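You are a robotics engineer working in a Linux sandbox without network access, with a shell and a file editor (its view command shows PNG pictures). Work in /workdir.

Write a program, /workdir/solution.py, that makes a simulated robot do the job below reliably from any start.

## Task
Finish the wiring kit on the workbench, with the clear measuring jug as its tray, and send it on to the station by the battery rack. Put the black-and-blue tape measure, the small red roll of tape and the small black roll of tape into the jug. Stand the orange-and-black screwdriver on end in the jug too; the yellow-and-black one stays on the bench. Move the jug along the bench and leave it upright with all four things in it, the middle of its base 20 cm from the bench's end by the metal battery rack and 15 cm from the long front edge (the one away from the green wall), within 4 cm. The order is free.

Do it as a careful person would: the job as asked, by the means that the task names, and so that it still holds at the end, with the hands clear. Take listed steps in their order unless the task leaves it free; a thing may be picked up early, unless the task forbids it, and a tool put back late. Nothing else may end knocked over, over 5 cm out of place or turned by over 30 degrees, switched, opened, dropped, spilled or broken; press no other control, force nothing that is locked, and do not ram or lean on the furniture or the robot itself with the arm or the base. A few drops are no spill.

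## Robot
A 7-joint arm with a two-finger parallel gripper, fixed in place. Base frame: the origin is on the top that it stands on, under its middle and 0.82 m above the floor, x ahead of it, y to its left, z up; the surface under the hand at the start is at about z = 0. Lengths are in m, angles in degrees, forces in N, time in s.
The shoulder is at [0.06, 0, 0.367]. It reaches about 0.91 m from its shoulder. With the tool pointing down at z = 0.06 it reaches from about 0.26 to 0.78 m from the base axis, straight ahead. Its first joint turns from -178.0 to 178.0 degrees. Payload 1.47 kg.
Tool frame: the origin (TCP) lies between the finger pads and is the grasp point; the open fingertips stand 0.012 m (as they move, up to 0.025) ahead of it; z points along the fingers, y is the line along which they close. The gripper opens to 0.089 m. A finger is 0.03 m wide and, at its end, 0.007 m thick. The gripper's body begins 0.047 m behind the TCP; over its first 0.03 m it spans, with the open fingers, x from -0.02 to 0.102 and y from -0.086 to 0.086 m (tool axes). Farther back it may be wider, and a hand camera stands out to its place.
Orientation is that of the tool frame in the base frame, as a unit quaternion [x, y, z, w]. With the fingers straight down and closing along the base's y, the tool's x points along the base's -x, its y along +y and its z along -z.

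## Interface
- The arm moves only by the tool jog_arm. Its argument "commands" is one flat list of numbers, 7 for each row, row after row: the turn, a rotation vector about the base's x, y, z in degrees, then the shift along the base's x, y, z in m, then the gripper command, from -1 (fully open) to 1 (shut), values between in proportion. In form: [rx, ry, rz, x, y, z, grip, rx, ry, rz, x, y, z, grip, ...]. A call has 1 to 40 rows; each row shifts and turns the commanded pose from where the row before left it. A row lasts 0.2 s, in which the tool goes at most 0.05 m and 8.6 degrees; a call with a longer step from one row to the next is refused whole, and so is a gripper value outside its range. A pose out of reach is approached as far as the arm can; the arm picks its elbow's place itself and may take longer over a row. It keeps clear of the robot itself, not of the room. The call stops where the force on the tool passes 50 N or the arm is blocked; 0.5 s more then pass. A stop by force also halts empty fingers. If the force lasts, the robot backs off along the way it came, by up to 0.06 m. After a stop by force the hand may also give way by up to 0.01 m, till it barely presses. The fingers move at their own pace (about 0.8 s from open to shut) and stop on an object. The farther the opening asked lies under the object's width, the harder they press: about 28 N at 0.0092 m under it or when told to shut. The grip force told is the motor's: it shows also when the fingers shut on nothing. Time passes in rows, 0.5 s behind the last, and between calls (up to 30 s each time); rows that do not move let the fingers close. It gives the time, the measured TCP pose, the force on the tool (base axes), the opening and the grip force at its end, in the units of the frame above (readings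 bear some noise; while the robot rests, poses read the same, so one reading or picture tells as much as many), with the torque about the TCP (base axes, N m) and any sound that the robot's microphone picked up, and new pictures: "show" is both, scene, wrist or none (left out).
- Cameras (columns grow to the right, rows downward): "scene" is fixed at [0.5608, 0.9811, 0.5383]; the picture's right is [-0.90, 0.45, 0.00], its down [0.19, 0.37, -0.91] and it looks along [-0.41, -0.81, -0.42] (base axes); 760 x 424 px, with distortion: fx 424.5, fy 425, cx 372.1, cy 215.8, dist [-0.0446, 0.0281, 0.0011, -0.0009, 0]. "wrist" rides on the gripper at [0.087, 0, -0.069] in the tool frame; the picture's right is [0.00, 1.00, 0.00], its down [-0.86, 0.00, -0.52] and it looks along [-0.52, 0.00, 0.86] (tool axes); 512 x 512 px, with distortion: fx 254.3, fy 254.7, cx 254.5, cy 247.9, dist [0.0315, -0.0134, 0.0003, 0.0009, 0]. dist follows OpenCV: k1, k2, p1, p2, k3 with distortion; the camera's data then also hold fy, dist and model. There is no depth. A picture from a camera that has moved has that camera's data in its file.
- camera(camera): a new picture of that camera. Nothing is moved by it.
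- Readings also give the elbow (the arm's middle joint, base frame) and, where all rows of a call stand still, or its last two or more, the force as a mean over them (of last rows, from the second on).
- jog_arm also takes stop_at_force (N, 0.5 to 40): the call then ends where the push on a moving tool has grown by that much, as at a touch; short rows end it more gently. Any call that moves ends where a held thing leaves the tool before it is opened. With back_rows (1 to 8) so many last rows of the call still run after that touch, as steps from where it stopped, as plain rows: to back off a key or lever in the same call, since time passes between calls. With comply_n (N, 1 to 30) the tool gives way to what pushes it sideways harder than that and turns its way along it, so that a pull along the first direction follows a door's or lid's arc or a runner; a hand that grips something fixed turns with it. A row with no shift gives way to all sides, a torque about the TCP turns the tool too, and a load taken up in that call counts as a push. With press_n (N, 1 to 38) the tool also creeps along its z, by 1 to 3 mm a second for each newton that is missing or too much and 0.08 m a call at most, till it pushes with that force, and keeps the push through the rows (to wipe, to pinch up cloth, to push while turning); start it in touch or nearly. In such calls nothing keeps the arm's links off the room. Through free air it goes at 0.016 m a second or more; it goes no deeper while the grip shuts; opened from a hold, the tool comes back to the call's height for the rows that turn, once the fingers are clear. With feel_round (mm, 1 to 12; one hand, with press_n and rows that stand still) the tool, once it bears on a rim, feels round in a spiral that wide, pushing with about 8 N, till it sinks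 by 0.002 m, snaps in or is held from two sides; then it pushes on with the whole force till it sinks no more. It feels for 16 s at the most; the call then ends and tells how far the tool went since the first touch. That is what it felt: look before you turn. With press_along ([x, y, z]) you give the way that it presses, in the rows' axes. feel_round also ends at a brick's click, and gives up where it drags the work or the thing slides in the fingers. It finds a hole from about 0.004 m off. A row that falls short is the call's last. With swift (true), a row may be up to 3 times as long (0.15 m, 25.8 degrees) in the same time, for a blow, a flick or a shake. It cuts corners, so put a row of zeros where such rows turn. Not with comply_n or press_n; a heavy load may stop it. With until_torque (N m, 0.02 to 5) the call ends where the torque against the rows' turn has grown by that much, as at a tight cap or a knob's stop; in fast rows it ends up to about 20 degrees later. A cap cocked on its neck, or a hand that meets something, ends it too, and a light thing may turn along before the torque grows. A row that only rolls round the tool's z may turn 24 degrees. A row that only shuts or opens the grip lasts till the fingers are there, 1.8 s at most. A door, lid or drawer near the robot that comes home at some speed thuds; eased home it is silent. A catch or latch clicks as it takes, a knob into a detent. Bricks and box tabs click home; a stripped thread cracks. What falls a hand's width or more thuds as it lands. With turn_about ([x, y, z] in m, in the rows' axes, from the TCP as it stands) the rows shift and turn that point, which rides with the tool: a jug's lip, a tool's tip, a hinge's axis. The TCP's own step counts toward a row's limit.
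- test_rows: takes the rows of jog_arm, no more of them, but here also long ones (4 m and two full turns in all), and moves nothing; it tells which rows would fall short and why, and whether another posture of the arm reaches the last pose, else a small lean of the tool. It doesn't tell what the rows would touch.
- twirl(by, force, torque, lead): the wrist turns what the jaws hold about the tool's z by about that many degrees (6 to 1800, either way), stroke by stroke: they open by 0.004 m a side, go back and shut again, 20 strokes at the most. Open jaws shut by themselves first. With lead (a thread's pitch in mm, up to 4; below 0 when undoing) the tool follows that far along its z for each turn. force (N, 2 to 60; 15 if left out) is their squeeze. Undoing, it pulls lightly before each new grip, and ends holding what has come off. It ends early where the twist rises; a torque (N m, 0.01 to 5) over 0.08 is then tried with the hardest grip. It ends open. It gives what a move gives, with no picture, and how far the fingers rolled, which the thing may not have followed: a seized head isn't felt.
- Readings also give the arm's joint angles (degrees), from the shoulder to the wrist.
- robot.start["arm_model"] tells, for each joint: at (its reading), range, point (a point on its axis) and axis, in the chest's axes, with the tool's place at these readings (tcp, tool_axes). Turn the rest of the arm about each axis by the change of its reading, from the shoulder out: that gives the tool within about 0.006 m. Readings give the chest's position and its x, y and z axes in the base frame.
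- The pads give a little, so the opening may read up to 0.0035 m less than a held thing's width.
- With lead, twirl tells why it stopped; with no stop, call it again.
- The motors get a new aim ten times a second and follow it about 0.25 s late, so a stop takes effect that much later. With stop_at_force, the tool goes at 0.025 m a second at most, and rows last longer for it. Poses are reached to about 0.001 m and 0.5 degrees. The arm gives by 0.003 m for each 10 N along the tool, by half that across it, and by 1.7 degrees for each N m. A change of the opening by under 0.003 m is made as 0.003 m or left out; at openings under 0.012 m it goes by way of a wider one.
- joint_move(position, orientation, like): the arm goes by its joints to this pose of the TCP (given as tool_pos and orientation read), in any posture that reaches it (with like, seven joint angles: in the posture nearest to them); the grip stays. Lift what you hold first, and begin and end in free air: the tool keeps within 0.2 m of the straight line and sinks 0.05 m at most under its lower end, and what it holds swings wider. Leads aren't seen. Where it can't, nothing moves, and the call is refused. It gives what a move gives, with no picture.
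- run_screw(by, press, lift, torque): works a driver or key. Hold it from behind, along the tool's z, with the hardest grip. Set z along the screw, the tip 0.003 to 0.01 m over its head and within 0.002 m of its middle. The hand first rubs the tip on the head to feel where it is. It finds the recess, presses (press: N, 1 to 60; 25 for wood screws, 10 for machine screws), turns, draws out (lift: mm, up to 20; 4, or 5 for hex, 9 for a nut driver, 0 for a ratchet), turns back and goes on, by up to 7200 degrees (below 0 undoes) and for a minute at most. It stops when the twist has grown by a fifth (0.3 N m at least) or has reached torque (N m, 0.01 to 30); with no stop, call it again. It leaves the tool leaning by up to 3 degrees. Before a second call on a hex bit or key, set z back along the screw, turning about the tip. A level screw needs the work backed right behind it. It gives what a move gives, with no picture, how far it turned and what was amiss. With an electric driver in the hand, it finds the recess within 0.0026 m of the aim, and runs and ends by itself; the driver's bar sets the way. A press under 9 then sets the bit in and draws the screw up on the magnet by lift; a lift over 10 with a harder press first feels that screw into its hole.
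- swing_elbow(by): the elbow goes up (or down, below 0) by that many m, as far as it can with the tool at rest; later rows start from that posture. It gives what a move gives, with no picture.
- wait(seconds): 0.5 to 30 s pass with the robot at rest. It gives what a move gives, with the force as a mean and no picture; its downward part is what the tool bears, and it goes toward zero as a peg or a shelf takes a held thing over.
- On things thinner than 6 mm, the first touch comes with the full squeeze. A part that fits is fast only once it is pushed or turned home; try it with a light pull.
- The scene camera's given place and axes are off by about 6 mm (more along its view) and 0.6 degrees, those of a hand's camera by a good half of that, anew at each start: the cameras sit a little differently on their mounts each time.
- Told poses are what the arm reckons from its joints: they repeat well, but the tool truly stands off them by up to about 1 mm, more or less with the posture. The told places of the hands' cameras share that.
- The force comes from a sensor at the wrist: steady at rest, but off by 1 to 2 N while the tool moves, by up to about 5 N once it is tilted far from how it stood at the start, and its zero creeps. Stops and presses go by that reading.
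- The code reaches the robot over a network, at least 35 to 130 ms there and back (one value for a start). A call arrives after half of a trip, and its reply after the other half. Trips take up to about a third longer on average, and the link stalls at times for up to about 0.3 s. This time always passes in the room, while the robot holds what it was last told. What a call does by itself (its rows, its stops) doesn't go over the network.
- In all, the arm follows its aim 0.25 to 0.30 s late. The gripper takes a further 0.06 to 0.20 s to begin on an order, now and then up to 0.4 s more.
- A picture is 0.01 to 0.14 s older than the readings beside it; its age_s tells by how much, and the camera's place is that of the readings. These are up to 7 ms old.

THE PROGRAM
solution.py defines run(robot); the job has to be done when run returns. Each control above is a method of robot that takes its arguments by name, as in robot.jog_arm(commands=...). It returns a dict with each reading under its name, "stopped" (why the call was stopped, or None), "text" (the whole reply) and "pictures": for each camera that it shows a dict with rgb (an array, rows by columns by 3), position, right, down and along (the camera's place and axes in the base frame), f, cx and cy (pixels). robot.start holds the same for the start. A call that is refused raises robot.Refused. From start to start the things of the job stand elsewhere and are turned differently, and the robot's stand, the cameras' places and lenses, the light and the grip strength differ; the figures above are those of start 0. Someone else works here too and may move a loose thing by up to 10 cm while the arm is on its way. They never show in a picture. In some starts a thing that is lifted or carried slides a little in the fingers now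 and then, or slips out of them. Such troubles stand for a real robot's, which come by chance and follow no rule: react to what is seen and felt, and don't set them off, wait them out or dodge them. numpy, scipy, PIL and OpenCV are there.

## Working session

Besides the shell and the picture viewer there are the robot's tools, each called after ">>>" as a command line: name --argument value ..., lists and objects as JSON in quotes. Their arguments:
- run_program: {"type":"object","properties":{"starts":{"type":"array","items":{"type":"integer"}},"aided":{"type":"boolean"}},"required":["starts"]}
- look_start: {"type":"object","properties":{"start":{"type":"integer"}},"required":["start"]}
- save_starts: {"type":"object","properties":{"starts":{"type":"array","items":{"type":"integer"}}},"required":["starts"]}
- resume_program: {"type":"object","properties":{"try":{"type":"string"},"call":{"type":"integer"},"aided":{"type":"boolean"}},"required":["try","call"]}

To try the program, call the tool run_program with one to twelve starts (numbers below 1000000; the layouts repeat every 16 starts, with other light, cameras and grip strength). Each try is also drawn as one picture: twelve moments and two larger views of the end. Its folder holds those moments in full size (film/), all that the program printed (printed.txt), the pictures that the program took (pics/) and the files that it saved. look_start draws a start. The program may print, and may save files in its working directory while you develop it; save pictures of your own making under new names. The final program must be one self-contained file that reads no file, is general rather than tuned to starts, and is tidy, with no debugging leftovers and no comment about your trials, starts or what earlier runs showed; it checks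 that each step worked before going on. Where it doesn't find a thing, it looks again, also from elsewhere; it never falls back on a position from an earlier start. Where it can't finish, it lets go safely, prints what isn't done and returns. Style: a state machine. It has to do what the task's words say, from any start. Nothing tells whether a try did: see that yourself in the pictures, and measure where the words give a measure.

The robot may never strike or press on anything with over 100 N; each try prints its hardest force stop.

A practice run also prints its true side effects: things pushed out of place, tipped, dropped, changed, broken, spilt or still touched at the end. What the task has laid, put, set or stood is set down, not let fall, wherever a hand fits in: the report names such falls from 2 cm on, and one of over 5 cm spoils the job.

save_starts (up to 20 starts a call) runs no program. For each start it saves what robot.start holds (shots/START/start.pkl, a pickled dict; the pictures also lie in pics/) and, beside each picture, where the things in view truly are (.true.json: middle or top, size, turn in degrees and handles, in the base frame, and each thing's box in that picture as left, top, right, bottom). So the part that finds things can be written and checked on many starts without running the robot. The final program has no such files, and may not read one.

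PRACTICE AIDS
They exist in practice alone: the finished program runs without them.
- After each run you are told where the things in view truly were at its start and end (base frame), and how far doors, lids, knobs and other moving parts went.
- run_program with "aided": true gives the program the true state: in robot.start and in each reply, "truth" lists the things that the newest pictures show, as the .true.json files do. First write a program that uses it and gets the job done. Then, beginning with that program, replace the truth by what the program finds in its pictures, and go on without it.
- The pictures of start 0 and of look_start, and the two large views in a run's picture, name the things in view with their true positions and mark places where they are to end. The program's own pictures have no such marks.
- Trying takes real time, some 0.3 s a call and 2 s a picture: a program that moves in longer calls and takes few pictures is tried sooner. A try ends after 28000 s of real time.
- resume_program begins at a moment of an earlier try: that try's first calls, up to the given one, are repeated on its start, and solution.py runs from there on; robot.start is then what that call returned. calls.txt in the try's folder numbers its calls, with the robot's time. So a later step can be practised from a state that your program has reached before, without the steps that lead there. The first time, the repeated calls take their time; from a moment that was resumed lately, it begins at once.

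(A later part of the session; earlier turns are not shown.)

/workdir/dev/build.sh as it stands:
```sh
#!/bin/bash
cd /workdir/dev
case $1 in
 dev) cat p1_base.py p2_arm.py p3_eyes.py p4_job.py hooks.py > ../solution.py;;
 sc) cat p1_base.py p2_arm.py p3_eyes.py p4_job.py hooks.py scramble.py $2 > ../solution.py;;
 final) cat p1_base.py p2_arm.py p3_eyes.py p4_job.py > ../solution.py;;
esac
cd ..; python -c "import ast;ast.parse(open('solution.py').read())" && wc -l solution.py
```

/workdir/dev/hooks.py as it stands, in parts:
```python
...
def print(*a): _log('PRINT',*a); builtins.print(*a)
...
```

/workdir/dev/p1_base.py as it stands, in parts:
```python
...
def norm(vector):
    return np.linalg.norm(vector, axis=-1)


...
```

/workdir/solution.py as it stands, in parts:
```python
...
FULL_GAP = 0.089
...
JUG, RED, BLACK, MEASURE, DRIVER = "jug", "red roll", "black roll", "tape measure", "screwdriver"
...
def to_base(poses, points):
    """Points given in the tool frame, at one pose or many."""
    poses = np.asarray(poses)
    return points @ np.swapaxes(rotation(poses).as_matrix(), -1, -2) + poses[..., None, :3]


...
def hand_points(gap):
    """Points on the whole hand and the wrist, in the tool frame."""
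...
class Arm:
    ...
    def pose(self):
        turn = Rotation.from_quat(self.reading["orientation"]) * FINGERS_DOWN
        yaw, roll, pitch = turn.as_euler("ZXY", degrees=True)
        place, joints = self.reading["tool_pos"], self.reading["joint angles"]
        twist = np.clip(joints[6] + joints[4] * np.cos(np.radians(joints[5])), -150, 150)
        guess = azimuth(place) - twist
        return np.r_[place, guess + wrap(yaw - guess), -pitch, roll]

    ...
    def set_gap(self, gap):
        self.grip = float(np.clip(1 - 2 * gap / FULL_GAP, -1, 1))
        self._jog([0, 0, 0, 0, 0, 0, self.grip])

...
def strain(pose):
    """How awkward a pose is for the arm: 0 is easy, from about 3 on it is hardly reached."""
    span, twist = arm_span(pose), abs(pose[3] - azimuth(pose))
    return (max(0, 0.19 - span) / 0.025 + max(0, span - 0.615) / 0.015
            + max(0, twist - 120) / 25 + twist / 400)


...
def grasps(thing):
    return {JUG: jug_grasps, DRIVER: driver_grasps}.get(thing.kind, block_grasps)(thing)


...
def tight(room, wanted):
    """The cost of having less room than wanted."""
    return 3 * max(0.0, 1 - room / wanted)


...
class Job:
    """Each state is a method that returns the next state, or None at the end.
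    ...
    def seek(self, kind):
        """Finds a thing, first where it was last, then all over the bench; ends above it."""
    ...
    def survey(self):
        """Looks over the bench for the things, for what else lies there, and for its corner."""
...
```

>>> run_program --starts '[216,217,218,219,220,221,222,223,230,239]'

```text
start 216: the program ran to its end; ended at 192 s after 118 calls; force stops 0; side effects: none; picture: runs/021_start216/film.png
truly, at the start (base frame, m): tape measure middle [0.226, 0.552, 0.033], turned 0.0 degrees; measuring jug middle [0.35, 0.068, 0.073], turned 91.0 degrees; insulating tape middle [0.202, 0.387, 0.01], turned -125.0 degrees; insulating tape middle [0.294, 0.237, 0.01], turned 114.0 degrees; cross screwdriver middle [0.292, -0.299, 0.015], turned -177.0 degrees; flat screwdriver middle [0.35, -0.155, 0.015], turned 90.0 degrees
truly, at the end (base frame, m): tape measure middle [0.275, 0.58, 0.075], turned 72.0 degrees; measuring jug middle [0.258, 0.577, 0.073], turned 163.0 degrees; insulating tape middle [0.273, 0.579, 0.032], turned -56.0 degrees; insulating tape middle [0.277, 0.577, 0.013], turned -176.0 degrees; cross screwdriver middle [0.244, 0.562, 0.099], turned 86.0 degrees; black inverter clamp middle [0.11, 0.379, 0.007], turned 90.0 degrees; wing nut of the black inverter clamp middle [0.127, 0.35, 0.008], turned to 0.0 degrees (shut 0.0, open 180.0); spanner middle [0.094, 0.685, 0.004], turned 155.0 degrees; wing nut of the right red link clamp middle [0.118, 0.291, 0.008], turned to -0.0 degrees (shut 0.0, open 180.0); right red link clamp middle [0.135, 0.261, 0.007], turned -90.0 degrees
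truly, parts that move: wing nut of the black inverter clamp turns from 0 (shut) to 180 (open) degrees: 0 at the start, 0 to 0 on the way, 0 at the end; wing nut of the right red link clamp turns from 0 (shut) to 180 (open) degrees: -0 at the start, -0 to -0 on the way, -0 at the end; wing nut of the right black link clamp turns from 0 (shut) to 180 (open) degrees: -0 at the start, -0 to -0 on the way, -0 at the end; wing nut of the left red link clamp turns from 0 (shut) to 180 (open) degrees: 0 at the start, 0 to 0 on the way, 0 at the end; multimeter dial turns from -50 (shut) to 50 (open) degrees: 0 at the start, 0 to 0 on the way, 0 at the end; wing nut of the left black link clamp turns from 0 (shut) to 180 (open) degrees: 0 at the start, 0 to 0 on the way, 0 at the end; right bench drawer slides from 0 (shut) to 360 (open) mm: 0 at the start, 0 to 0 on the way, 0 at the end; middle bench drawer slides from 0 (shut) to 360 (open) mm: 0 at the start, 0 to 0 on the way, 0 at the end
Done: the jug stands at its place with all four things in it.

start 217: the program ran to its end; ended at 187 s after 121 calls; force stops 0; side effects: none; picture: runs/021_start217/film.png
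truly, at the start (base frame, m): tape measure middle [0.354, 0.354, 0.033], turned 69.0 degrees; measuring jug middle [0.257, 0.087, 0.073], turned -122.0 degrees; insulating tape middle [0.25, 0.267, 0.01], turned 130.0 degrees; insulating tape middle [0.347, 0.483, 0.01], turned -10.0 degrees; cross screwdriver middle [0.328, -0.393, 0.015], turned 9.0 degrees; black inverter clamp middle [0.11, 0.429, 0.007], turned 90.0 degrees; wing nut of the black inverter clamp middle [0.127, 0.4, 0.008], turned to 0.0 degrees (shut 0.0, open 180.0); red post cover middle [-0.204, 0.299, 0.188], turned 0.0 degrees; wing nut of the right red link clamp middle [0.118, 0.341, 0.008], turned to -0.0 degrees (shut 0.0, open 180.0); wing nut of the right black link clamp middle [0.048, 0.341, 0.008], turned to -0.0 degrees (shut 0.0, open 180.0); right red link clamp middle [0.135, 0.311, 0.007], turned -90.0 degrees; right black link clamp middle [0.065, 0.311, 0.007], turned -90.0 degrees; red inverter lead middle [-0.116, 0.413, 0.007]; black inverter lead middle [-0.042, 0.611, 0.006]
truly, at the end (base frame, m): tape measure middle [0.288, 0.619, 0.075], turned 65.0 degrees; measuring jug middle [0.273, 0.607, 0.073], turned -113.0 degrees; insulating tape middle [0.289, 0.624, 0.032], turned 132.0 degrees; insulating tape middle [0.287, 0.622, 0.013], turned -7.0 degrees; cross screwdriver middle [0.251, 0.615, 0.094], turned 85.0 degrees; black inverter clamp middle [0.11, 0.429, 0.007], turned 90.0 degrees; wing nut of the black inverter clamp middle [0.127, 0.4, 0.008], turned to 0.0 degrees (shut 0.0, open 180.0); spanner middle [0.094, 0.735, 0.004], turned 155.0 degrees; wing nut of the right red link clamp middle [0.118, 0.341, 0.008], turned to -0.0 degrees (shut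 0.0, open 180.0); right red link clamp middle [0.135, 0.311, 0.007], turned -90.0 degrees
truly, parts that move: wing nut of the black inverter clamp turns from 0 (shut) to 180 (open) degrees: 0 at the start, 0 to 0 on the way, 0 at the end; wing nut of the right red link clamp turns from 0 (shut) to 180 (open) degrees: -0 at the start, -0 to -0 on the way, -0 at the end; wing nut of the right black link clamp turns from 0 (shut) to 180 (open) degrees: -0 at the start, -0 to -0 on the way, -0 at the end; multimeter dial turns from -50 (shut) to 50 (open) degrees: 0 at the start, 0 to 0 on the way, 0 at the end; wing nut of the left red link clamp turns from 0 (shut) to 180 (open) degrees: 0 at the start, 0 to 0 on the way, 0 at the end; wing nut of the left black link clamp turns from 0 (shut) to 180 (open) degrees: 0 at the start, 0 to 0 on the way, 0 at the end; right bench drawer slides from 0 (shut) to 360 (open) mm: 0 at the start, 0 to 0 on the way, 0 at the end; middle bench drawer slides from 0 (shut) to 360 (open) mm: 0 at the start, 0 to 0 on the way, 0 at the end
Done: the jug stands at its place with all four things in it.

start 218: the program ran to its end; ended at 252 s after 155 calls; force stops 0; side effects: none; picture: runs/021_start218/film.png
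truly, at the start (base frame, m): tape measure middle [0.343, 0.614, 0.033], turned -126.0 degrees; measuring jug middle [0.258, 0.118, 0.073], turned 28.0 degrees; insulating tape middle [0.393, 0.45, 0.01], turned -11.0 degrees; insulating tape middle [0.175, 0.6, 0.01], turned -147.0 degrees; cross screwdriver middle [0.242, -0.219, 0.015], turned 55.0 degrees; workbench top [0.0, -0.13, 0.0], turned 90.0 degrees; right red link clamp middle [0.135, 0.311, 0.007], turned -90.0 degrees; wing nut of the right red link clamp middle [0.118, 0.341, 0.008], turned to -0.0 degrees (shut 0.0, open 180.0); wing nut of the black inverter clamp middle [0.127, 0.399, 0.008], turned to 0.0 degrees (shut 0.0, open 180.0); black inverter clamp middle [0.11, 0.429, 0.007], turned 90.0 degrees; right black link clamp middle [0.065, 0.311, 0.007], turned -90.0 degrees
truly, at the end (base frame, m): tape measure middle [0.273, 0.609, 0.075], turned -111.0 degrees; measuring jug middle [0.281, 0.63, 0.073], turned 58.0 degrees; insulating tape middle [0.275, 0.616, 0.032], turned -5.0 degrees; insulating tape middle [0.275, 0.618, 0.013], turned -119.0 degrees; cross screwdriver middle [0.242, 0.606, 0.098], turned 85.0 degrees; workbench top [0.0, -0.13, 0.0], turned 90.0 degrees; black inverter clamp middle [0.11, 0.429, 0.007], turned 90.0 degrees; wing nut of the black inverter clamp middle [0.127, 0.399, 0.008], turned to 0.0 degrees (shut 0.0, open 180.0); wing nut of the right red link clamp middle [0.118, 0.341, 0.008], turned to -0.0 degrees (shut 0.0, open 180.0); spanner middle [0.094, 0.735, 0.004], turned 155.0 degrees; right red link clamp middle [0.135, 0.311, 0.007], turned -90.0 degrees
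truly, parts that move: wing nut of the right red link clamp turns from 0 (shut) to 180 (open) degrees: -0 at the start, -0 to -0 on the way, -0 at the end; wing nut of the black inverter clamp turns from 0 (shut) to 180 (open) degrees: 0 at the start, 0 to 0 on the way, 0 at the end; wing nut of the right black link clamp turns from 0 (shut) to 180 (open) degrees: -0 at the start, -0 to -0 on the way, -0 at the end; multimeter dial turns from -50 (shut) to 50 (open) degrees: 0 at the start, 0 to 0 on the way, 0 at the end; wing nut of the left red link clamp turns from 0 (shut) to 180 (open) degrees: 0 at the start, 0 to 0 on the way, 0 at the end; wing nut of the left black link clamp turns from 0 (shut) to 180 (open) degrees: 0 at the start, 0 to 0 on the way, 0 at the end; right bench drawer slides from 0 (shut) to 360 (open) mm: 0 at the start, 0 to 0 on the way, 0 at the end; wing nut of the red inverter clamp turns from 0 (shut) to 180 (open) degrees: 0 at the start, 0 to 0 on the way, 0 at the end
Setback: the screwdriver has shifted in the fingers
Done: the jug stands at its place with all four things in it.

start 219: the program ran to its end; ended at 263 s after 171 calls; force stops 0; side effects: none; picture: runs/021_start219/film.png
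truly, at the start (base frame, m): tape measure middle [0.35, 0.473, 0.033], turned 161.0 degrees; measuring jug middle [0.27, 0.046, 0.073], turned 76.0 degrees; insulating tape middle [0.223, 0.275, 0.01], turned 85.0 degrees; insulating tape middle [0.319, 0.324, 0.01], turned -80.0 degrees; cross screwdriver middle [0.327, -0.381, 0.015], turned 21.0 degrees; workbench top [0.0, -0.13, 0.0], turned 90.0 degrees; flat screwdriver middle [0.283, -0.2, 0.015], turned 90.0 degrees
truly, at the end (base frame, m): tape measure middle [0.275, 0.611, 0.058], turned 153.0 degrees; measuring jug middle [0.284, 0.627, 0.073], turned 61.0 degrees; insulating tape middle [0.271, 0.609, 0.032], turned 32.0 degrees; insulating tape middle [0.272, 0.612, 0.013], turned -113.0 degrees; cross screwdriver middle [0.295, 0.629, 0.104], turned 32.0 degrees; workbench top [0.0, -0.13, 0.0], turned 90.0 degrees; black inverter clamp middle [0.11, 0.429, 0.007], turned 90.0 degrees; wing nut of the black inverter clamp middle [0.127, 0.4, 0.008], turned to 0.0 degrees (shut 0.0, open 180.0); wing nut of the right red link clamp middle [0.118, 0.341, 0.008], turned to -0.0 degrees (shut 0.0, open 180.0); spanner middle [0.094, 0.735, 0.004], turned 155.0 degrees; right red link clamp middle [0.135, 0.311, 0.007], turned -90.0 degrees
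truly, parts that move: wing nut of the black inverter clamp turns from 0 (shut) to 180 (open) degrees: 0 at the start, 0 to 0 on the way, 0 at the end; wing nut of the right red link clamp turns from 0 (shut) to 180 (open) degrees: -0 at the start, -0 to -0 on the way, -0 at the end; wing nut of the right black link clamp turns from 0 (shut) to 180 (open) degrees: -0 at the start, -0 to -0 on the way, -0 at the end; multimeter dial turns from -50 (shut) to 50 (open) degrees: 0 at the start, 0 to 0 on the way, 0 at the end; wing nut of the left red link clamp turns from 0 (shut) to 180 (open) degrees: 0 at the start, 0 to 0 on the way, 0 at the end; wing nut of the left black link clamp turns from 0 (shut) to 180 (open) degrees: 0 at the start, 0 to 0 on the way, 0 at the end; right bench drawer slides from 0 (shut) to 360 (open) mm: 0 at the start, 0 to 0 on the way, 0 at the end; middle bench drawer slides from 0 (shut) to 360 (open) mm: 0 at the start, 0 to 0 on the way, 0 at the end
Setback: the arm was stopped: stopped in row 5: the held thing left the tool; the commanded pose is now the measured one
Setback: the arm was stopped: stopped in row 6: the held thing left the tool; the commanded pose is now the measured one
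Done: the jug stands at its place with all four things in it.

start 220: the program ran to its end; ended at 252 s after 167 calls; force stops 0; side effects: none; picture: runs/021_start220/film.png
truly, at the start (base frame, m): tape measure middle [0.334, 0.686, 0.033], turned -123.0 degrees; measuring jug middle [0.266, 0.091, 0.073], turned -38.0 degrees; insulating tape middle [0.396, 0.384, 0.01], turned -108.0 degrees; insulating tape middle [0.253, 0.445, 0.01], turned 124.0 degrees; cross screwdriver middle [0.215, -0.183, 0.015], turned 74.0 degrees; workbench top [0.0, -0.13, 0.0], turned 90.0 degrees; right red link clamp middle [0.135, 0.311, 0.007], turned -90.0 degrees; wing nut of the right red link clamp middle [0.118, 0.341, 0.008], turned to -0.0 degrees (shut 0.0, open 180.0); wing nut of the black inverter clamp middle [0.127, 0.4, 0.008], turned to 0.0 degrees (shut 0.0, open 180.0); right black link clamp middle [0.065, 0.311, 0.007], turned -90.0 degrees; black inverter clamp middle [0.11, 0.429, 0.007], turned 90.0 degrees; wing nut of the right black link clamp middle [0.048, 0.341, 0.008], turned to -0.0 degrees (shut 0.0, open 180.0); red post cover middle [-0.204, 0.299, 0.188], turned 0.0 degrees; red meter probe middle [-0.029, 0.239, 0.008], turned 144.0 degrees
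truly, at the end (base frame, m): tape measure middle [0.273, 0.622, 0.075], turned -93.0 degrees; measuring jug middle [0.287, 0.621, 0.073], turned 7.0 degrees; insulating tape middle [0.273, 0.63, 0.032], turned -36.0 degrees; insulating tape middle [0.273, 0.624, 0.013], turned 172.0 degrees; cross screwdriver middle [0.296, 0.591, 0.101], turned 46.0 degrees; workbench top [0.0, -0.13, 0.0], turned 90.0 degrees; black inverter clamp middle [0.11, 0.429, 0.007], turned 90.0 degrees; wing nut of the black inverter clamp middle [0.127, 0.4, 0.008], turned to 0.0 degrees (shut 0.0, open 180.0); wing nut of the right red link clamp middle [0.118, 0.341, 0.008], turned to -0.0 degrees (shut 0.0, open 180.0); spanner middle [0.094, 0.735, 0.004], turned 155.0 degrees; right red link clamp middle [0.135, 0.311, 0.007], turned -90.0 degrees
truly, parts that move: wing nut of the right red link clamp turns from 0 (shut) to 180 (open) degrees: -0 at the start, -0 to -0 on the way, -0 at the end; wing nut of the black inverter clamp turns from 0 (shut) to 180 (open) degrees: 0 at the start, 0 to 0 on the way, 0 at the end; wing nut of the right black link clamp turns from 0 (shut) to 180 (open) degrees: -0 at the start, -0 to -0 on the way, -0 at the end; multimeter dial turns from -50 (shut) to 50 (open) degrees: 0 at the start, 0 to 0 on the way, 0 at the end; wing nut of the left red link clamp turns from 0 (shut) to 180 (open) degrees: 0 at the start, 0 to 0 on the way, 0 at the end; wing nut of the left black link clamp turns from 0 (shut) to 180 (open) degrees: 0 at the start, 0 to 0 on the way, 0 at the end; right bench drawer slides from 0 (shut) to 360 (open) mm: 0 at the start, 0 to 0 on the way, 0 at the end; middle bench drawer slides from 0 (shut) to 360 (open) mm: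 0 at the start, 0 to 0 on the way, 0 at the end
Setback: the arm was stopped: stopped in row 11: the held thing left the tool; the commanded pose is now the measured one
Setback: the arm was stopped: stopped in row 13: the held thing left the tool; the commanded pose is now the measured one
Setback: the arm was stopped: stopped in row 4: the held thing left the tool; the commanded pose is now the measured one
Done: the jug stands at its place with all four things in it.

start 221: the program ran to its end; ended at 206 s after 127 calls; force stops 0; side effects: none; picture: runs/021_start221/film.png
truly, at the start (base frame, m): tape measure middle [0.395, 0.483, 0.033], turned 63.0 degrees; measuring jug middle [0.356, 0.116, 0.073], turned 88.0 degrees; insulating tape middle [0.243, 0.441, 0.01], turned -31.0 degrees; insulating tape middle [0.176, 0.592, 0.01], turned 149.0 degrees; cross screwdriver middle [0.376, -0.121, 0.015], turned -90.0 degrees; workbench top [0.0, -0.13, 0.0], turned 90.0 degrees; wing nut of the black inverter clamp middle [0.127, 0.4, 0.008], turned to 0.0 degrees (shut 0.0, open 180.0); black inverter clamp middle [0.11, 0.429, 0.007], turned 90.0 degrees; wing nut of the right red link clamp middle [0.118, 0.341, 0.008], turned to -0.0 degrees (shut 0.0, open 180.0); right red link clamp middle [0.135, 0.311, 0.007], turned -90.0 degrees
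truly, at the end (base frame, m): tape measure middle [0.263, 0.619, 0.075], turned 78.0 degrees; measuring jug middle [0.266, 0.633, 0.073], turned 104.0 degrees; insulating tape middle [0.264, 0.623, 0.032], turned -8.0 degrees; insulating tape middle [0.264, 0.623, 0.013], turned 161.0 degrees; cross screwdriver middle [0.288, 0.59, 0.094], turned 55.0 degrees; workbench top [0.0, -0.13, 0.0], turned 90.0 degrees; black inverter clamp middle [0.11, 0.429, 0.007], turned 90.0 degrees; wing nut of the black inverter clamp middle [0.127, 0.4, 0.008], turned to 0.0 degrees (shut 0.0, open 180.0); wing nut of the right red link clamp middle [0.118, 0.341, 0.008], turned to -0.0 degrees (shut 0.0, open 180.0); spanner middle [0.094, 0.735, 0.004], turned 155.0 degrees; right red link clamp middle [0.135, 0.311, 0.007], turned -90.0 degrees
truly, parts that move: wing nut of the black inverter clamp turns from 0 (shut) to 180 (open) degrees: 0 at the start, 0 to 0 on the way, 0 at the end; wing nut of the right red link clamp turns from 0 (shut) to 180 (open) degrees: -0 at the start, -0 to -0 on the way, -0 at the end; wing nut of the right black link clamp turns from 0 (shut) to 180 (open) degrees: -0 at the start, -0 to -0 on the way, -0 at the end; multimeter dial turns from -50 (shut) to 50 (open) degrees: 0 at the start, 0 to 0 on the way, 0 at the end; wing nut of the left red link clamp turns from 0 (shut) to 180 (open) degrees: 0 at the start, 0 to 0 on the way, 0 at the end; wing nut of the left black link clamp turns from 0 (shut) to 180 (open) degrees: 0 at the start, 0 to 0 on the way, 0 at the end; right bench drawer slides from 0 (shut) to 360 (open) mm: 0 at the start, 0 to 0 on the way, 0 at the end; middle bench drawer slides from 0 (shut) to 360 (open) mm: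 0 at the start, 0 to 0 on the way, 0 at the end
Setback: the fingers met something on the way to the red roll
Done: the jug stands at its place with all four things in it.

start 222: the program ran to its end; ended at 186 s after 119 calls; force stops 0; side effects: none; picture: runs/021_start222/film.png
truly, at the start (base frame, m): tape measure middle [0.293, 0.452, 0.033], turned -49.0 degrees; measuring jug middle [0.33, 0.087, 0.073], turned -83.0 degrees; insulating tape middle [0.199, 0.165, 0.01], turned 163.0 degrees; insulating tape middle [0.273, 0.297, 0.01], turned -175.0 degrees; cross screwdriver middle [0.3, -0.434, 0.015], turned 79.0 degrees
truly, at the end (base frame, m): tape measure middle [0.276, 0.576, 0.075], turned 58.0 degrees; measuring jug middle [0.287, 0.578, 0.073], turned 37.0 degrees; insulating tape middle [0.272, 0.572, 0.032], turned -89.0 degrees; insulating tape middle [0.271, 0.571, 0.013], turned -61.0 degrees; cross screwdriver middle [0.239, 0.566, 0.097], turned 77.0 degrees; black inverter clamp middle [0.11, 0.379, 0.007], turned 90.0 degrees; wing nut of the black inverter clamp middle [0.127, 0.349, 0.008], turned to 0.0 degrees (shut 0.0, open 180.0); spanner middle [0.094, 0.685, 0.004], turned 155.0 degrees; wing nut of the right red link clamp middle [0.118, 0.291, 0.008], turned to -0.0 degrees (shut 0.0, open 180.0); right red link clamp middle [0.135, 0.261, 0.007], turned -90.0 degrees
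truly, parts that move: wing nut of the black inverter clamp turns from 0 (shut) to 180 (open) degrees: 0 at the start, 0 to 0 on the way, 0 at the end; wing nut of the right red link clamp turns from 0 (shut) to 180 (open) degrees: -0 at the start, -0 to -0 on the way, -0 at the end; wing nut of the right black link clamp turns from 0 (shut) to 180 (open) degrees: -0 at the start, -0 to -0 on the way, -0 at the end; wing nut of the left red link clamp turns from 0 (shut) to 180 (open) degrees: 0 at the start, 0 to 0 on the way, 0 at the end; multimeter dial turns from -50 (shut) to 50 (open) degrees: 0 at the start, 0 to 0 on the way, 0 at the end; wing nut of the left black link clamp turns from 0 (shut) to 180 (open) degrees: 0 at the start, 0 to 0 on the way, 0 at the end; middle bench drawer slides from 0 (shut) to 360 (open) mm: 0 at the start, 0 to 0 on the way, 0 at the end; right bench drawer slides from 0 (shut) to 360 (open) mm: 0 at the start, 0 to 0 on the way, 0 at the end
Done: the jug stands at its place with all four things in it.

start 223: the program ran to its end; ended at 333 s after 218 calls; force stops 0; side effects: none; picture: runs/021_start223/film.png
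truly, at the start (base frame, m): tape measure middle [0.284, 0.529, 0.033], turned -26.0 degrees; measuring jug middle [0.278, 0.082, 0.073], turned -120.0 degrees; insulating tape middle [0.223, 0.329, 0.01], turned 63.0 degrees; insulating tape middle [0.382, 0.458, 0.01], turned -31.0 degrees; cross screwdriver middle [0.235, -0.255, 0.015], turned 70.0 degrees
truly, at the end (base frame, m): tape measure middle [0.272, 0.617, 0.075], turned -112.0 degrees; measuring jug middle [0.262, 0.623, 0.073], turned 150.0 degrees; insulating tape middle [0.272, 0.615, 0.032], turned -21.0 degrees; insulating tape middle [0.272, 0.614, 0.013], turned -127.0 degrees; cross screwdriver middle [0.288, 0.589, 0.103], turned 64.0 degrees; black inverter clamp middle [0.11, 0.429, 0.007], turned 90.0 degrees; wing nut of the black inverter clamp middle [0.127, 0.4, 0.008], turned to 0.0 degrees (shut 0.0, open 180.0); wing nut of the right red link clamp middle [0.118, 0.341, 0.008], turned to -0.0 degrees (shut 0.0, open 180.0); spanner middle [0.094, 0.735, 0.004], turned 155.0 degrees; right red link clamp middle [0.135, 0.311, 0.007], turned -90.0 degrees
truly, parts that move: wing nut of the black inverter clamp turns from 0 (shut) to 180 (open) degrees: 0 at the start, 0 to 0 on the way, 0 at the end; wing nut of the right red link clamp turns from 0 (shut) to 180 (open) degrees: -0 at the start, -0 to -0 on the way, -0 at the end; wing nut of the right black link clamp turns from 0 (shut) to 180 (open) degrees: -0 at the start, -0 to -0 on the way, -0 at the end; multimeter dial turns from -50 (shut) to 50 (open) degrees: 0 at the start, 0 to 0 on the way, 0 at the end; wing nut of the left red link clamp turns from 0 (shut) to 180 (open) degrees: 0 at the start, 0 to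 0 on the way, 0 at the end; wing nut of the left black link clamp turns from 0 (shut) to 180 (open) degrees: 0 at the start, 0 to 0 on the way, 0 at the end; right bench drawer slides from 0 (shut) to 360 (open) mm: 0 at the start, 0 to 0 on the way, 0 at the end; middle bench drawer slides from 0 (shut) to 360 (open) mm: 0 at the start, 0 to 0 on the way, 0 at the end
Setback: the arm was stopped: stopped in row 5: the held thing left the tool; the commanded pose is now the measured one
Setback: the fingers met something on the way to the screwdriver
Setback: the fingers met something on the way to the screwdriver
Setback: the fingers met something on the way to the screwdriver
Done: the jug stands at its place with all four things in it.

start 230: the program ran to its end; ended at 226 s after 142 calls; force stops 0; side effects: none; picture: runs/021_start230/film.png
truly, at the start (base frame, m): tape measure middle [0.31, 0.399, 0.033], turned -65.0 degrees; measuring jug middle [0.24, 0.101, 0.073], turned 18.0 degrees; insulating tape middle [0.286, 0.259, 0.01], turned 165.0 degrees; insulating tape middle [0.176, 0.619, 0.01], turned 78.0 degrees; cross screwdriver middle [0.201, -0.136, 0.015], turned -98.0 degrees; workbench top [-0.05, -0.13, 0.0], turned 90.0 degrees; wing nut of the black inverter clamp middle [0.077, 0.399, 0.008], turned to 0.0 degrees (shut 0.0, open 180.0); black inverter clamp middle [0.06, 0.429, 0.007], turned 90.0 degrees; wing nut of the right red link clamp middle [0.068, 0.341, 0.008], turned to -0.0 degrees (shut 0.0, open 180.0); right red link clamp middle [0.085, 0.311, 0.007], turned -90.0 degrees
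truly, at the end (base frame, m): tape measure middle [0.223, 0.616, 0.075], turned -102.0 degrees; measuring jug middle [0.233, 0.633, 0.073], turned 50.0 degrees; insulating tape middle [0.225, 0.625, 0.032], turned -159.0 degrees; insulating tape middle [0.225, 0.625, 0.013], turned 111.0 degrees; cross screwdriver middle [0.189, 0.602, 0.096], turned 98.0 degrees; workbench top [-0.05, -0.13, 0.0], turned 90.0 degrees; black inverter clamp middle [0.06, 0.429, 0.007], turned 90.0 degrees; wing nut of the black inverter clamp middle [0.077, 0.399, 0.008], turned to 0.0 degrees (shut 0.0, open 180.0); spanner middle [0.044, 0.735, 0.004], turned 155.0 degrees; wing nut of the right red link clamp middle [0.068, 0.341, 0.008], turned to -0.0 degrees (shut 0.0, open 180.0); right red link clamp middle [0.085, 0.311, 0.007], turned -90.0 degrees
truly, parts that move: wing nut of the black inverter clamp turns from 0 (shut) to 180 (open) degrees: 0 at the start, 0 to 0 on the way, 0 at the end; wing nut of the right red link clamp turns from 0 (shut) to 180 (open) degrees: -0 at the start, -0 to -0 on the way, -0 at the end; wing nut of the right black link clamp turns from 0 (shut) to 180 (open) degrees: -0 at the start, -0 to -0 on the way, -0 at the end; wing nut of the left red link clamp turns from 0 (shut) to 180 (open) degrees: 0 at the start, 0 to 0 on the way, 0 at the end; multimeter dial turns from -50 (shut) to 50 (open) degrees: 0 at the start, 0 to 0 on the way, 0 at the end; wing nut of the left black link clamp turns from 0 (shut) to 180 (open) degrees: 0 at the start, 0 to 0 on the way, 0 at the end; right bench drawer slides from 0 (shut) to 360 (open) mm: 0 at the start, 0 to 0 on the way, 0 at the end; middle bench drawer slides from 0 (shut) to 360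 (open) mm: 0 at the start, 0 to 0 on the way, 0 at the end
Done: the jug stands at its place with all four things in it.

start 239: the program ran to its end; ended at 282 s after 175 calls; force stops 0; side effects: none; picture: runs/021_start239/film.png
truly, at the start (base frame, m): tape measure middle [0.284, 0.529, 0.033], turned -26.0 degrees; measuring jug middle [0.278, 0.082, 0.073], turned -120.0 degrees; insulating tape middle [0.223, 0.329, 0.01], turned 63.0 degrees; insulating tape middle [0.382, 0.458, 0.01], turned -31.0 degrees; cross screwdriver middle [0.235, -0.255, 0.015], turned 70.0 degrees; workbench top [0.0, -0.13, 0.0], turned 90.0 degrees
truly, at the end (base frame, m): tape measure middle [0.27, 0.619, 0.075], turned -113.0 degrees; measuring jug middle [0.26, 0.625, 0.073], turned 152.0 degrees; insulating tape middle [0.269, 0.613, 0.032], turned -24.0 degrees; insulating tape middle [0.268, 0.612, 0.013], turned -135.0 degrees; cross screwdriver middle [0.292, 0.593, 0.096], turned 52.0 degrees; workbench top [0.0, -0.13, 0.0], turned 90.0 degrees; black inverter clamp middle [0.11, 0.429, 0.007], turned 90.0 degrees; wing nut of the black inverter clamp middle [0.127, 0.4, 0.008], turned to 0.0 degrees (shut 0.0, open 180.0); spanner middle [0.094, 0.735, 0.004], turned 155.0 degrees; wing nut of the right red link clamp middle [0.118, 0.341, 0.008], turned to -0.0 degrees (shut 0.0, open 180.0); right red link clamp middle [0.135, 0.311, 0.007], turned -90.0 degrees
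truly, parts that move: wing nut of the black inverter clamp turns from 0 (shut) to 180 (open) degrees: 0 at the start, 0 to 0 on the way, 0 at the end; wing nut of the right red link clamp turns from 0 (shut) to 180 (open) degrees: -0 at the start, -0 to -0 on the way, -0 at the end; wing nut of the right black link clamp turns from 0 (shut) to 180 (open) degrees: -0 at the start, -0 to -0 on the way, -0 at the end; multimeter dial turns from -50 (shut) to 50 (open) degrees: 0 at the start, 0 to 0 on the way, 0 at the end; wing nut of the left red link clamp turns from 0 (shut) to 180 (open) degrees: 0 at the start, 0 to 0 on the way, 0 at the end; wing nut of the left black link clamp turns from 0 (shut) to 180 (open) degrees: 0 at the start, 0 to 0 on the way, 0 at the end; right bench drawer slides from 0 (shut) to 360 (open) mm: 0 at the start, 0 to 0 on the way, 0 at the end; middle bench drawer slides from 0 (shut) to 360 (open) mm: 0 at the start, 0 to 0 on the way, 0 at the end
Setback: the arm was stopped: stopped in row 5: the held thing left the tool; the commanded pose is now the measured one
Setback: the arm was stopped: stopped in row 12: the held thing left the tool; the commanded pose is now the measured one
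Setback: the screwdriver has shifted in the fingers
Done: the jug stands at its place with all four things in it.
```

```bash
cd /workdir; python - <<'E'
import numpy as np
R={216:((.258,.577,163),(.094,.685),[(.275,.58,.075),(.273,.579,.032),(.277,.577,.013),(.244,.562,.099)]),
217:((.273,.607,-113),(.094,.735),[(.288,.619,.075),(.289,.624,.032),(.287,.622,.013),(.251,.615,.094)]),
218:((.281,.63,58),(.094,.735),[(.273,.609,.075),(.275,.616,.032),(.275,.618,.013),(.242,.606,.098)]),
219:((.284,.627,61),(.094,.735),[(.275,.611,.058),(.271,.609,.032),(.272,.612,.013),(.295,.629,.104)]),
220:((.287,.621,7),(.094,.735),[(.273,.622,.075),(.273,.63,.032),(.273,.624,.013),(.296,.591,.101)]),
221:((.266,.633,104),(.094,.735),[(.263,.619,.075),(.264,.623,.032),(.264,.623,.013),(.288,.59,.094)]),
222:((.287,.578,37),(.094,.685),[(.276,.576,.075),(.272,.572,.032),(.271,.571,.013),(.239,.566,.097)]),
223:((.262,.623,150),(.094,.735),[(.272,.617,.075),(.272,.615,.032),(.272,.614,.013),(.288,.589,.103)]),
230:((.233,.633,50),(.044,.735),[(.223,.616,.075),(.225,.625,.032),(.225,.625,.013),(.189,.602,.096)]),
239:((.26,.625,152),(.094,.735),[(.27,.619,.075),(.269,.613,.032),(.268,.612,.013),(.292,.593,.096)])}
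for k,(j,s,th) in R.items():
    a=np.radians(j[2]);ax=np.array(j[:2])-0.0145*np.array([np.cos(a),np.sin(a)])
    g=np.array(s)+[.176,-.115]
    print(k,'jug off goal mm',round(1000*np.linalg.norm(ax-g)),'things off axis mm',[round(1000*np.linalg.norm(np.array(t[:2])-ax)) for t in th])
E
cut -c1-60 runs/021_start223/calls.txt | sed -n 95,218p | paste - - - ; ls runs/021_start223/pics | grep png | tr '\n' ' '
```

```text
216 jug off goal mm 3 things off axis mm [8, 6, 7, 30]
217 jug off goal mm 9 things off axis mm [9, 11, 8, 28]
218 jug off goal mm 4 things off axis mm [9, 2, 2, 33]
219 jug off goal mm 9 things off axis mm [4, 8, 5, 23]
220 jug off goal mm 3 things off axis mm [3, 11, 5, 37]
221 jug off goal mm 1 things off axis mm [7, 7, 7, 34]
222 jug off goal mm 5 things off axis mm [7, 4, 5, 37]
223 jug off goal mm 6 things off axis mm [3, 3, 3, 30]
230 jug off goal mm 4 things off axis mm [6, 3, 3, 40]
239 jug off goal mm 3 things off axis mm [3, 6, 8, 32]
95 149.7 s camera	96 153.7 s joint_move	97 153.8 s camera
98 155.3 s test_rows	99 158.8 s jog_arm	100 160.2 s jog_arm
101 160.3 s camera	102 161.2 s test_rows	103 162.1 s jog_arm
104 163.0 s jog_arm	105 163.1 s camera	106 167.4 s jog_arm
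107 168.9 s jog_arm	108 169.0 s test_rows	109 170.5 s jog_arm
110 171.7 s wait	111 173.1 s jog_arm	112 175.2 s jog_arm
113 176.5 s jog_arm	114 177.9 s joint_move	115 177.9 s camera
116 180.4 s joint_move	117 180.5 s camera	118 181.9 s test_rows
119 185.2 s jog_arm	120 186.6 s jog_arm	121 186.7 s camera
122 187.7 s test_rows	123 188.7 s jog_arm	124 189.6 s jog_arm
125 189.7 s camera	126 193.3 s jog_arm	127 194.6 s wait
128 195.8 s jog_arm	129 197.3 s jog_arm	130 198.8 s joint_move
131 198.8 s camera	132 200.3 s test_rows	133 203.8 s jog_arm
134 204.8 s jog_arm	135 204.9 s camera	136 205.7 s test_rows
137 206.6 s jog_arm	138 207.8 s jog_arm	139 208.0 s camera
140 208.8 s test_rows	141 209.7 s jog_arm	142 210.6 s jog_arm
143 210.7 s camera	144 214.1 s jog_arm	145 215.2 s wait
146 216.5 s jog_arm	147 218.0 s jog_arm	148 219.5 s joint_move
149 219.6 s camera	150 221.1 s test_rows	151 224.6 s jog_arm
152 225.6 s jog_arm	153 225.7 s camera	154 226.5 s test_rows
155 227.7 s jog_arm	156 228.7 s jog_arm	157 228.8 s camera
158 229.6 s test_rows	159 230.4 s jog_arm	160 231.7 s jog_arm
161 231.8 s camera	162 235.4 s jog_arm	163 236.6 s wait
164 238.0 s jog_arm	165 239.5 s jog_arm	166 241.0 s joint_move
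167 241.1 s camera	168 242.6 s test_rows	169 246.1 s jog_arm
170 247.3 s jog_arm	171 247.4 s camera	172 248.4 s test_rows
173 256.8 s jog_arm	174 257.7 s jog_arm	175 257.8 s camera
176 258.7 s test_rows	177 259.6 s jog_arm	178 260.7 s jog_arm
179 260.8 s camera	180 264.9 s jog_arm	181 266.1 s jog_arm
182 266.6 s test_rows	183 267.8 s wait	184 269.4 s jog_arm
185 271.5 s jog_arm	186 272.7 s wait	187 275.8 s jog_arm
188 277.1 s jog_arm	189 278.5 s jog_arm	190 280.1 s jog_arm
191 285.4 s joint_move	192 285.5 s camera	193 287.0 s test_rows
194 291.5 s jog_arm	195 292.6 s jog_arm	196 292.6 s camera
197 293.5 s test_rows	198 294.3 s jog_arm	199 295.2 s jog_arm
200 295.3 s camera	201 299.6 s jog_arm	202 301.1 s jog_arm
203 301.2 s test_rows	204 307.4 s jog_arm	205 308.9 s jog_arm
206 311.8 s joint_move	207 311.9 s camera	208 314.9 s joint_move
209 315.1 s test_rows	210 317.0 s jog_arm	211 317.1 s camera
212 325.4 s jog_arm	213 325.5 s camera	214 326.9 s jog_arm
215 328.4 s jog_arm	216 330.2 s jog_arm	217 333.1 s joint_move
218 333.1 s camera		
000_scene.png 000_wrist.png 002_wrist.png 005_wrist.png 007_wrist.png 009_wrist.png 012_wrist.png 014_wrist.png 020_wrist.png 022_wrist.png 027_wrist.png 031_wrist.png 036_wrist.png 038_wrist.png 043_wrist.png 046_wrist.png 051_wrist.png 055_wrist.png 060_wrist.png 062_wrist.png 068_wrist.png 072_wrist.png 077_wrist.png 079_wrist.png 085_wrist.png 089_wrist.png 094_wrist.png 096_wrist.png 100_wrist.png 117_wrist.png 119_wrist.png 124_wrist.png 128_wrist.png 140_wrist.png 142_wrist.png 147_wrist.png 151_wrist.png 158_wrist.png 162_wrist.png 167_wrist.png 171_wrist.png 178_wrist.png 182_wrist.png 186_wrist.png 191_wrist.png 197_wrist.png 202_wrist.png 206_wrist.png 211_wrist.png 225_wrist.png 230_wrist.png 234_wrist.png 242_wrist.png 246_wrist.png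 249_wrist.png 254_wrist.png 
```

View /workdir/runs/021_start223/film.png

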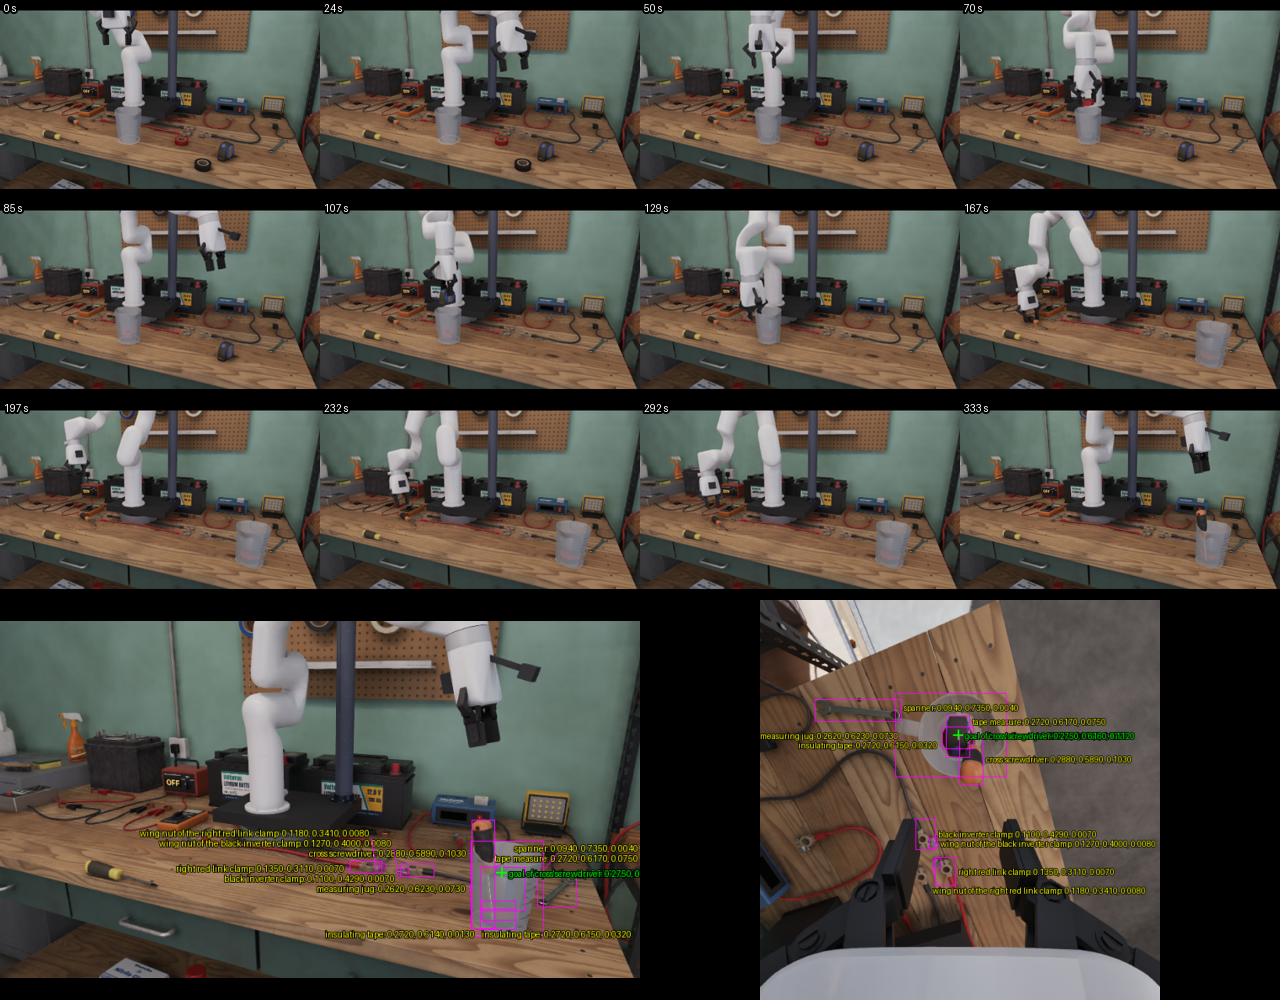

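View /workdir/runs/021_start219/film.png

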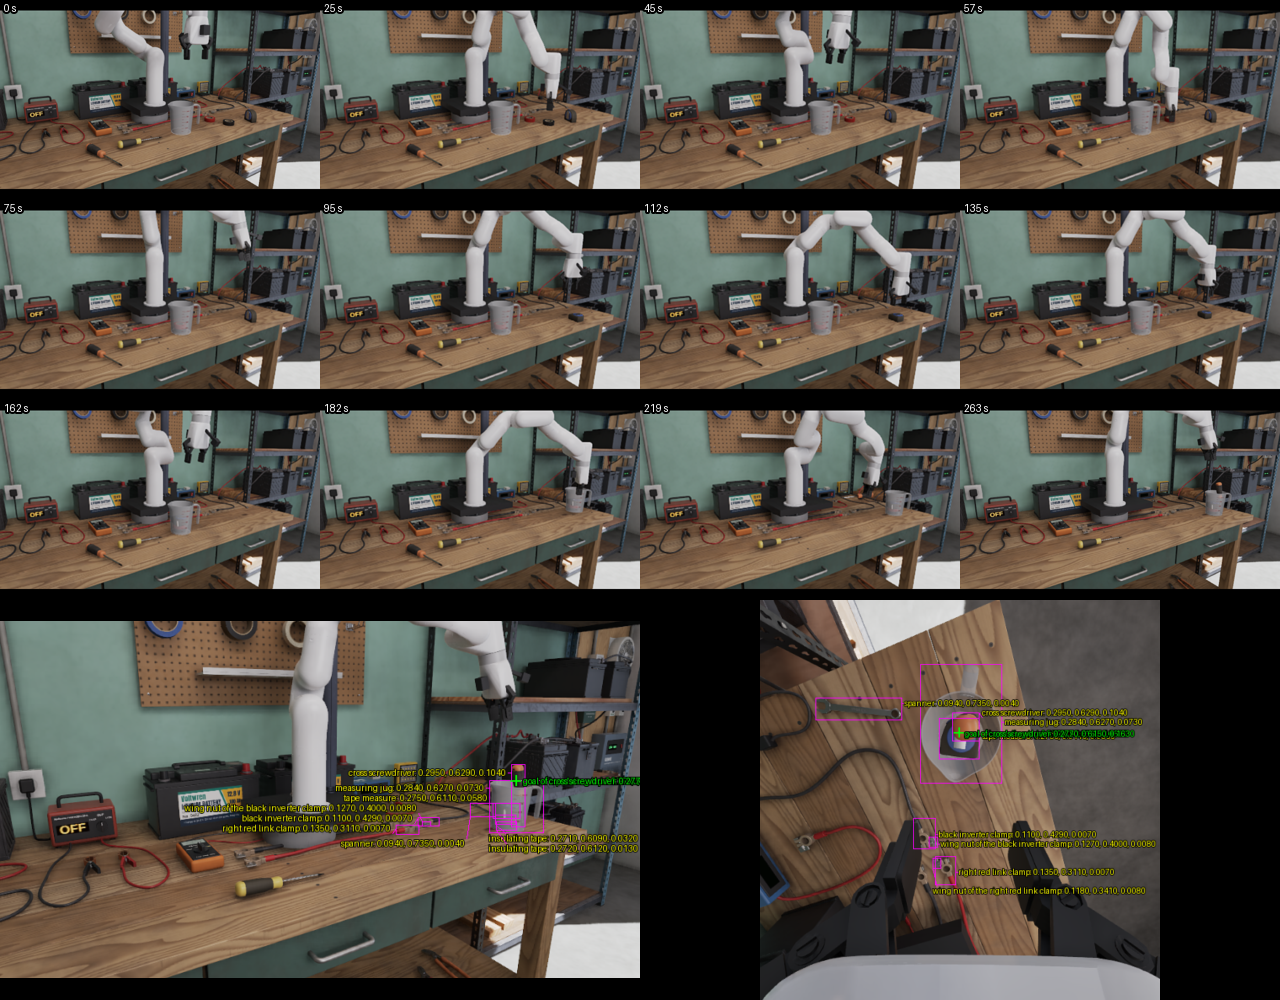

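```bash
cd /workdir; python - <<'E'
from PIL import Image, ImageDraw
ids=[119,128,140,142,147,151,158,162,171,178,191,197]
W=Image.new('RGB',(4*400,3*400))
for i,k in enumerate(ids):
    im=Image.open(f'runs/021_start223/pics/{k:03d}_wrist.png').convert('RGB').resize((400,400))
    ImageDraw.Draw(im).text((5,5),str(k),fill='yellow')
    W.paste(im,(i%4*400,i//4*400))
W.save('/tmp/m223.png')
E
```

```text
(no output)
```

View /tmp/m223.png

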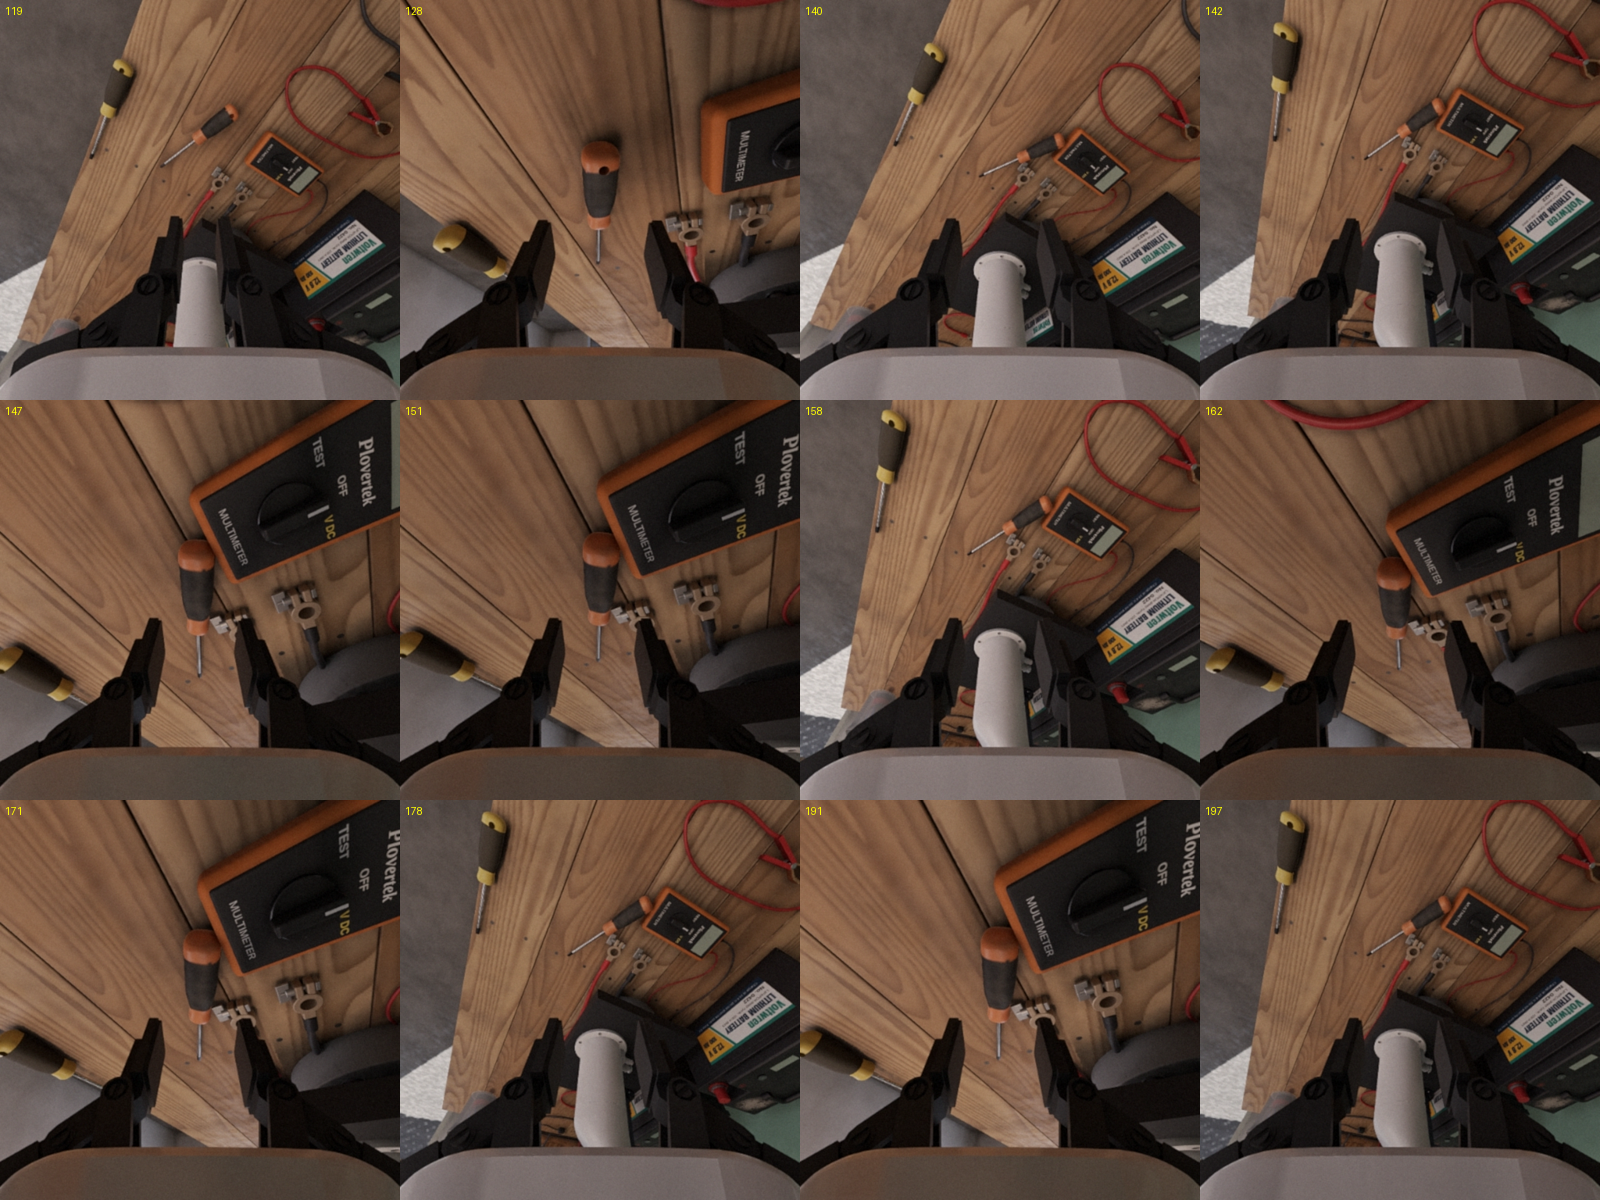

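```bash
cd /workdir; dev/build.sh final >/dev/null; cat >> solution.py <<'E'


def run(robot):
    np.set_printoptions(precision=3, suppress=True)
    job = Job(robot)
    job.inside = {BLACK, RED, MEASURE}
    job.arm.set_gap(FULL_GAP)
    job.survey()
    job.target = DRIVER
    job.seek(DRIVER)
    thing, now = job.world[DRIVER], job.arm.pose
    print(thing)
    rows = []
    for cost, grasp in grasps(thing):
        c = cost + strain(grasp.pose) + abs(grasp.pose[3] - now[3]) / 300
        hand = hand_points(grasp.opening)
        room = job.bench.room(to_base(grasp.pose, hand))
        rows.append((c + tight(room, 0.012), c, room, grasp.makeshift, grasp.opening, grasp.pose))
    rows.sort(key=lambda r: r[0])
    for r in [r for r in rows if not r[3]][:6] + [r for r in rows if r[3]][:6]:
        print("%.1f %.1f %.4f %s %.3f" % r[:5], r[5])
    import pickle
    pickle.dump((job.bench.bare, job.bench.distance, thing.xy, thing.yaw), open("bench.pkl", "wb"))
E
```

```text
(no output)
```

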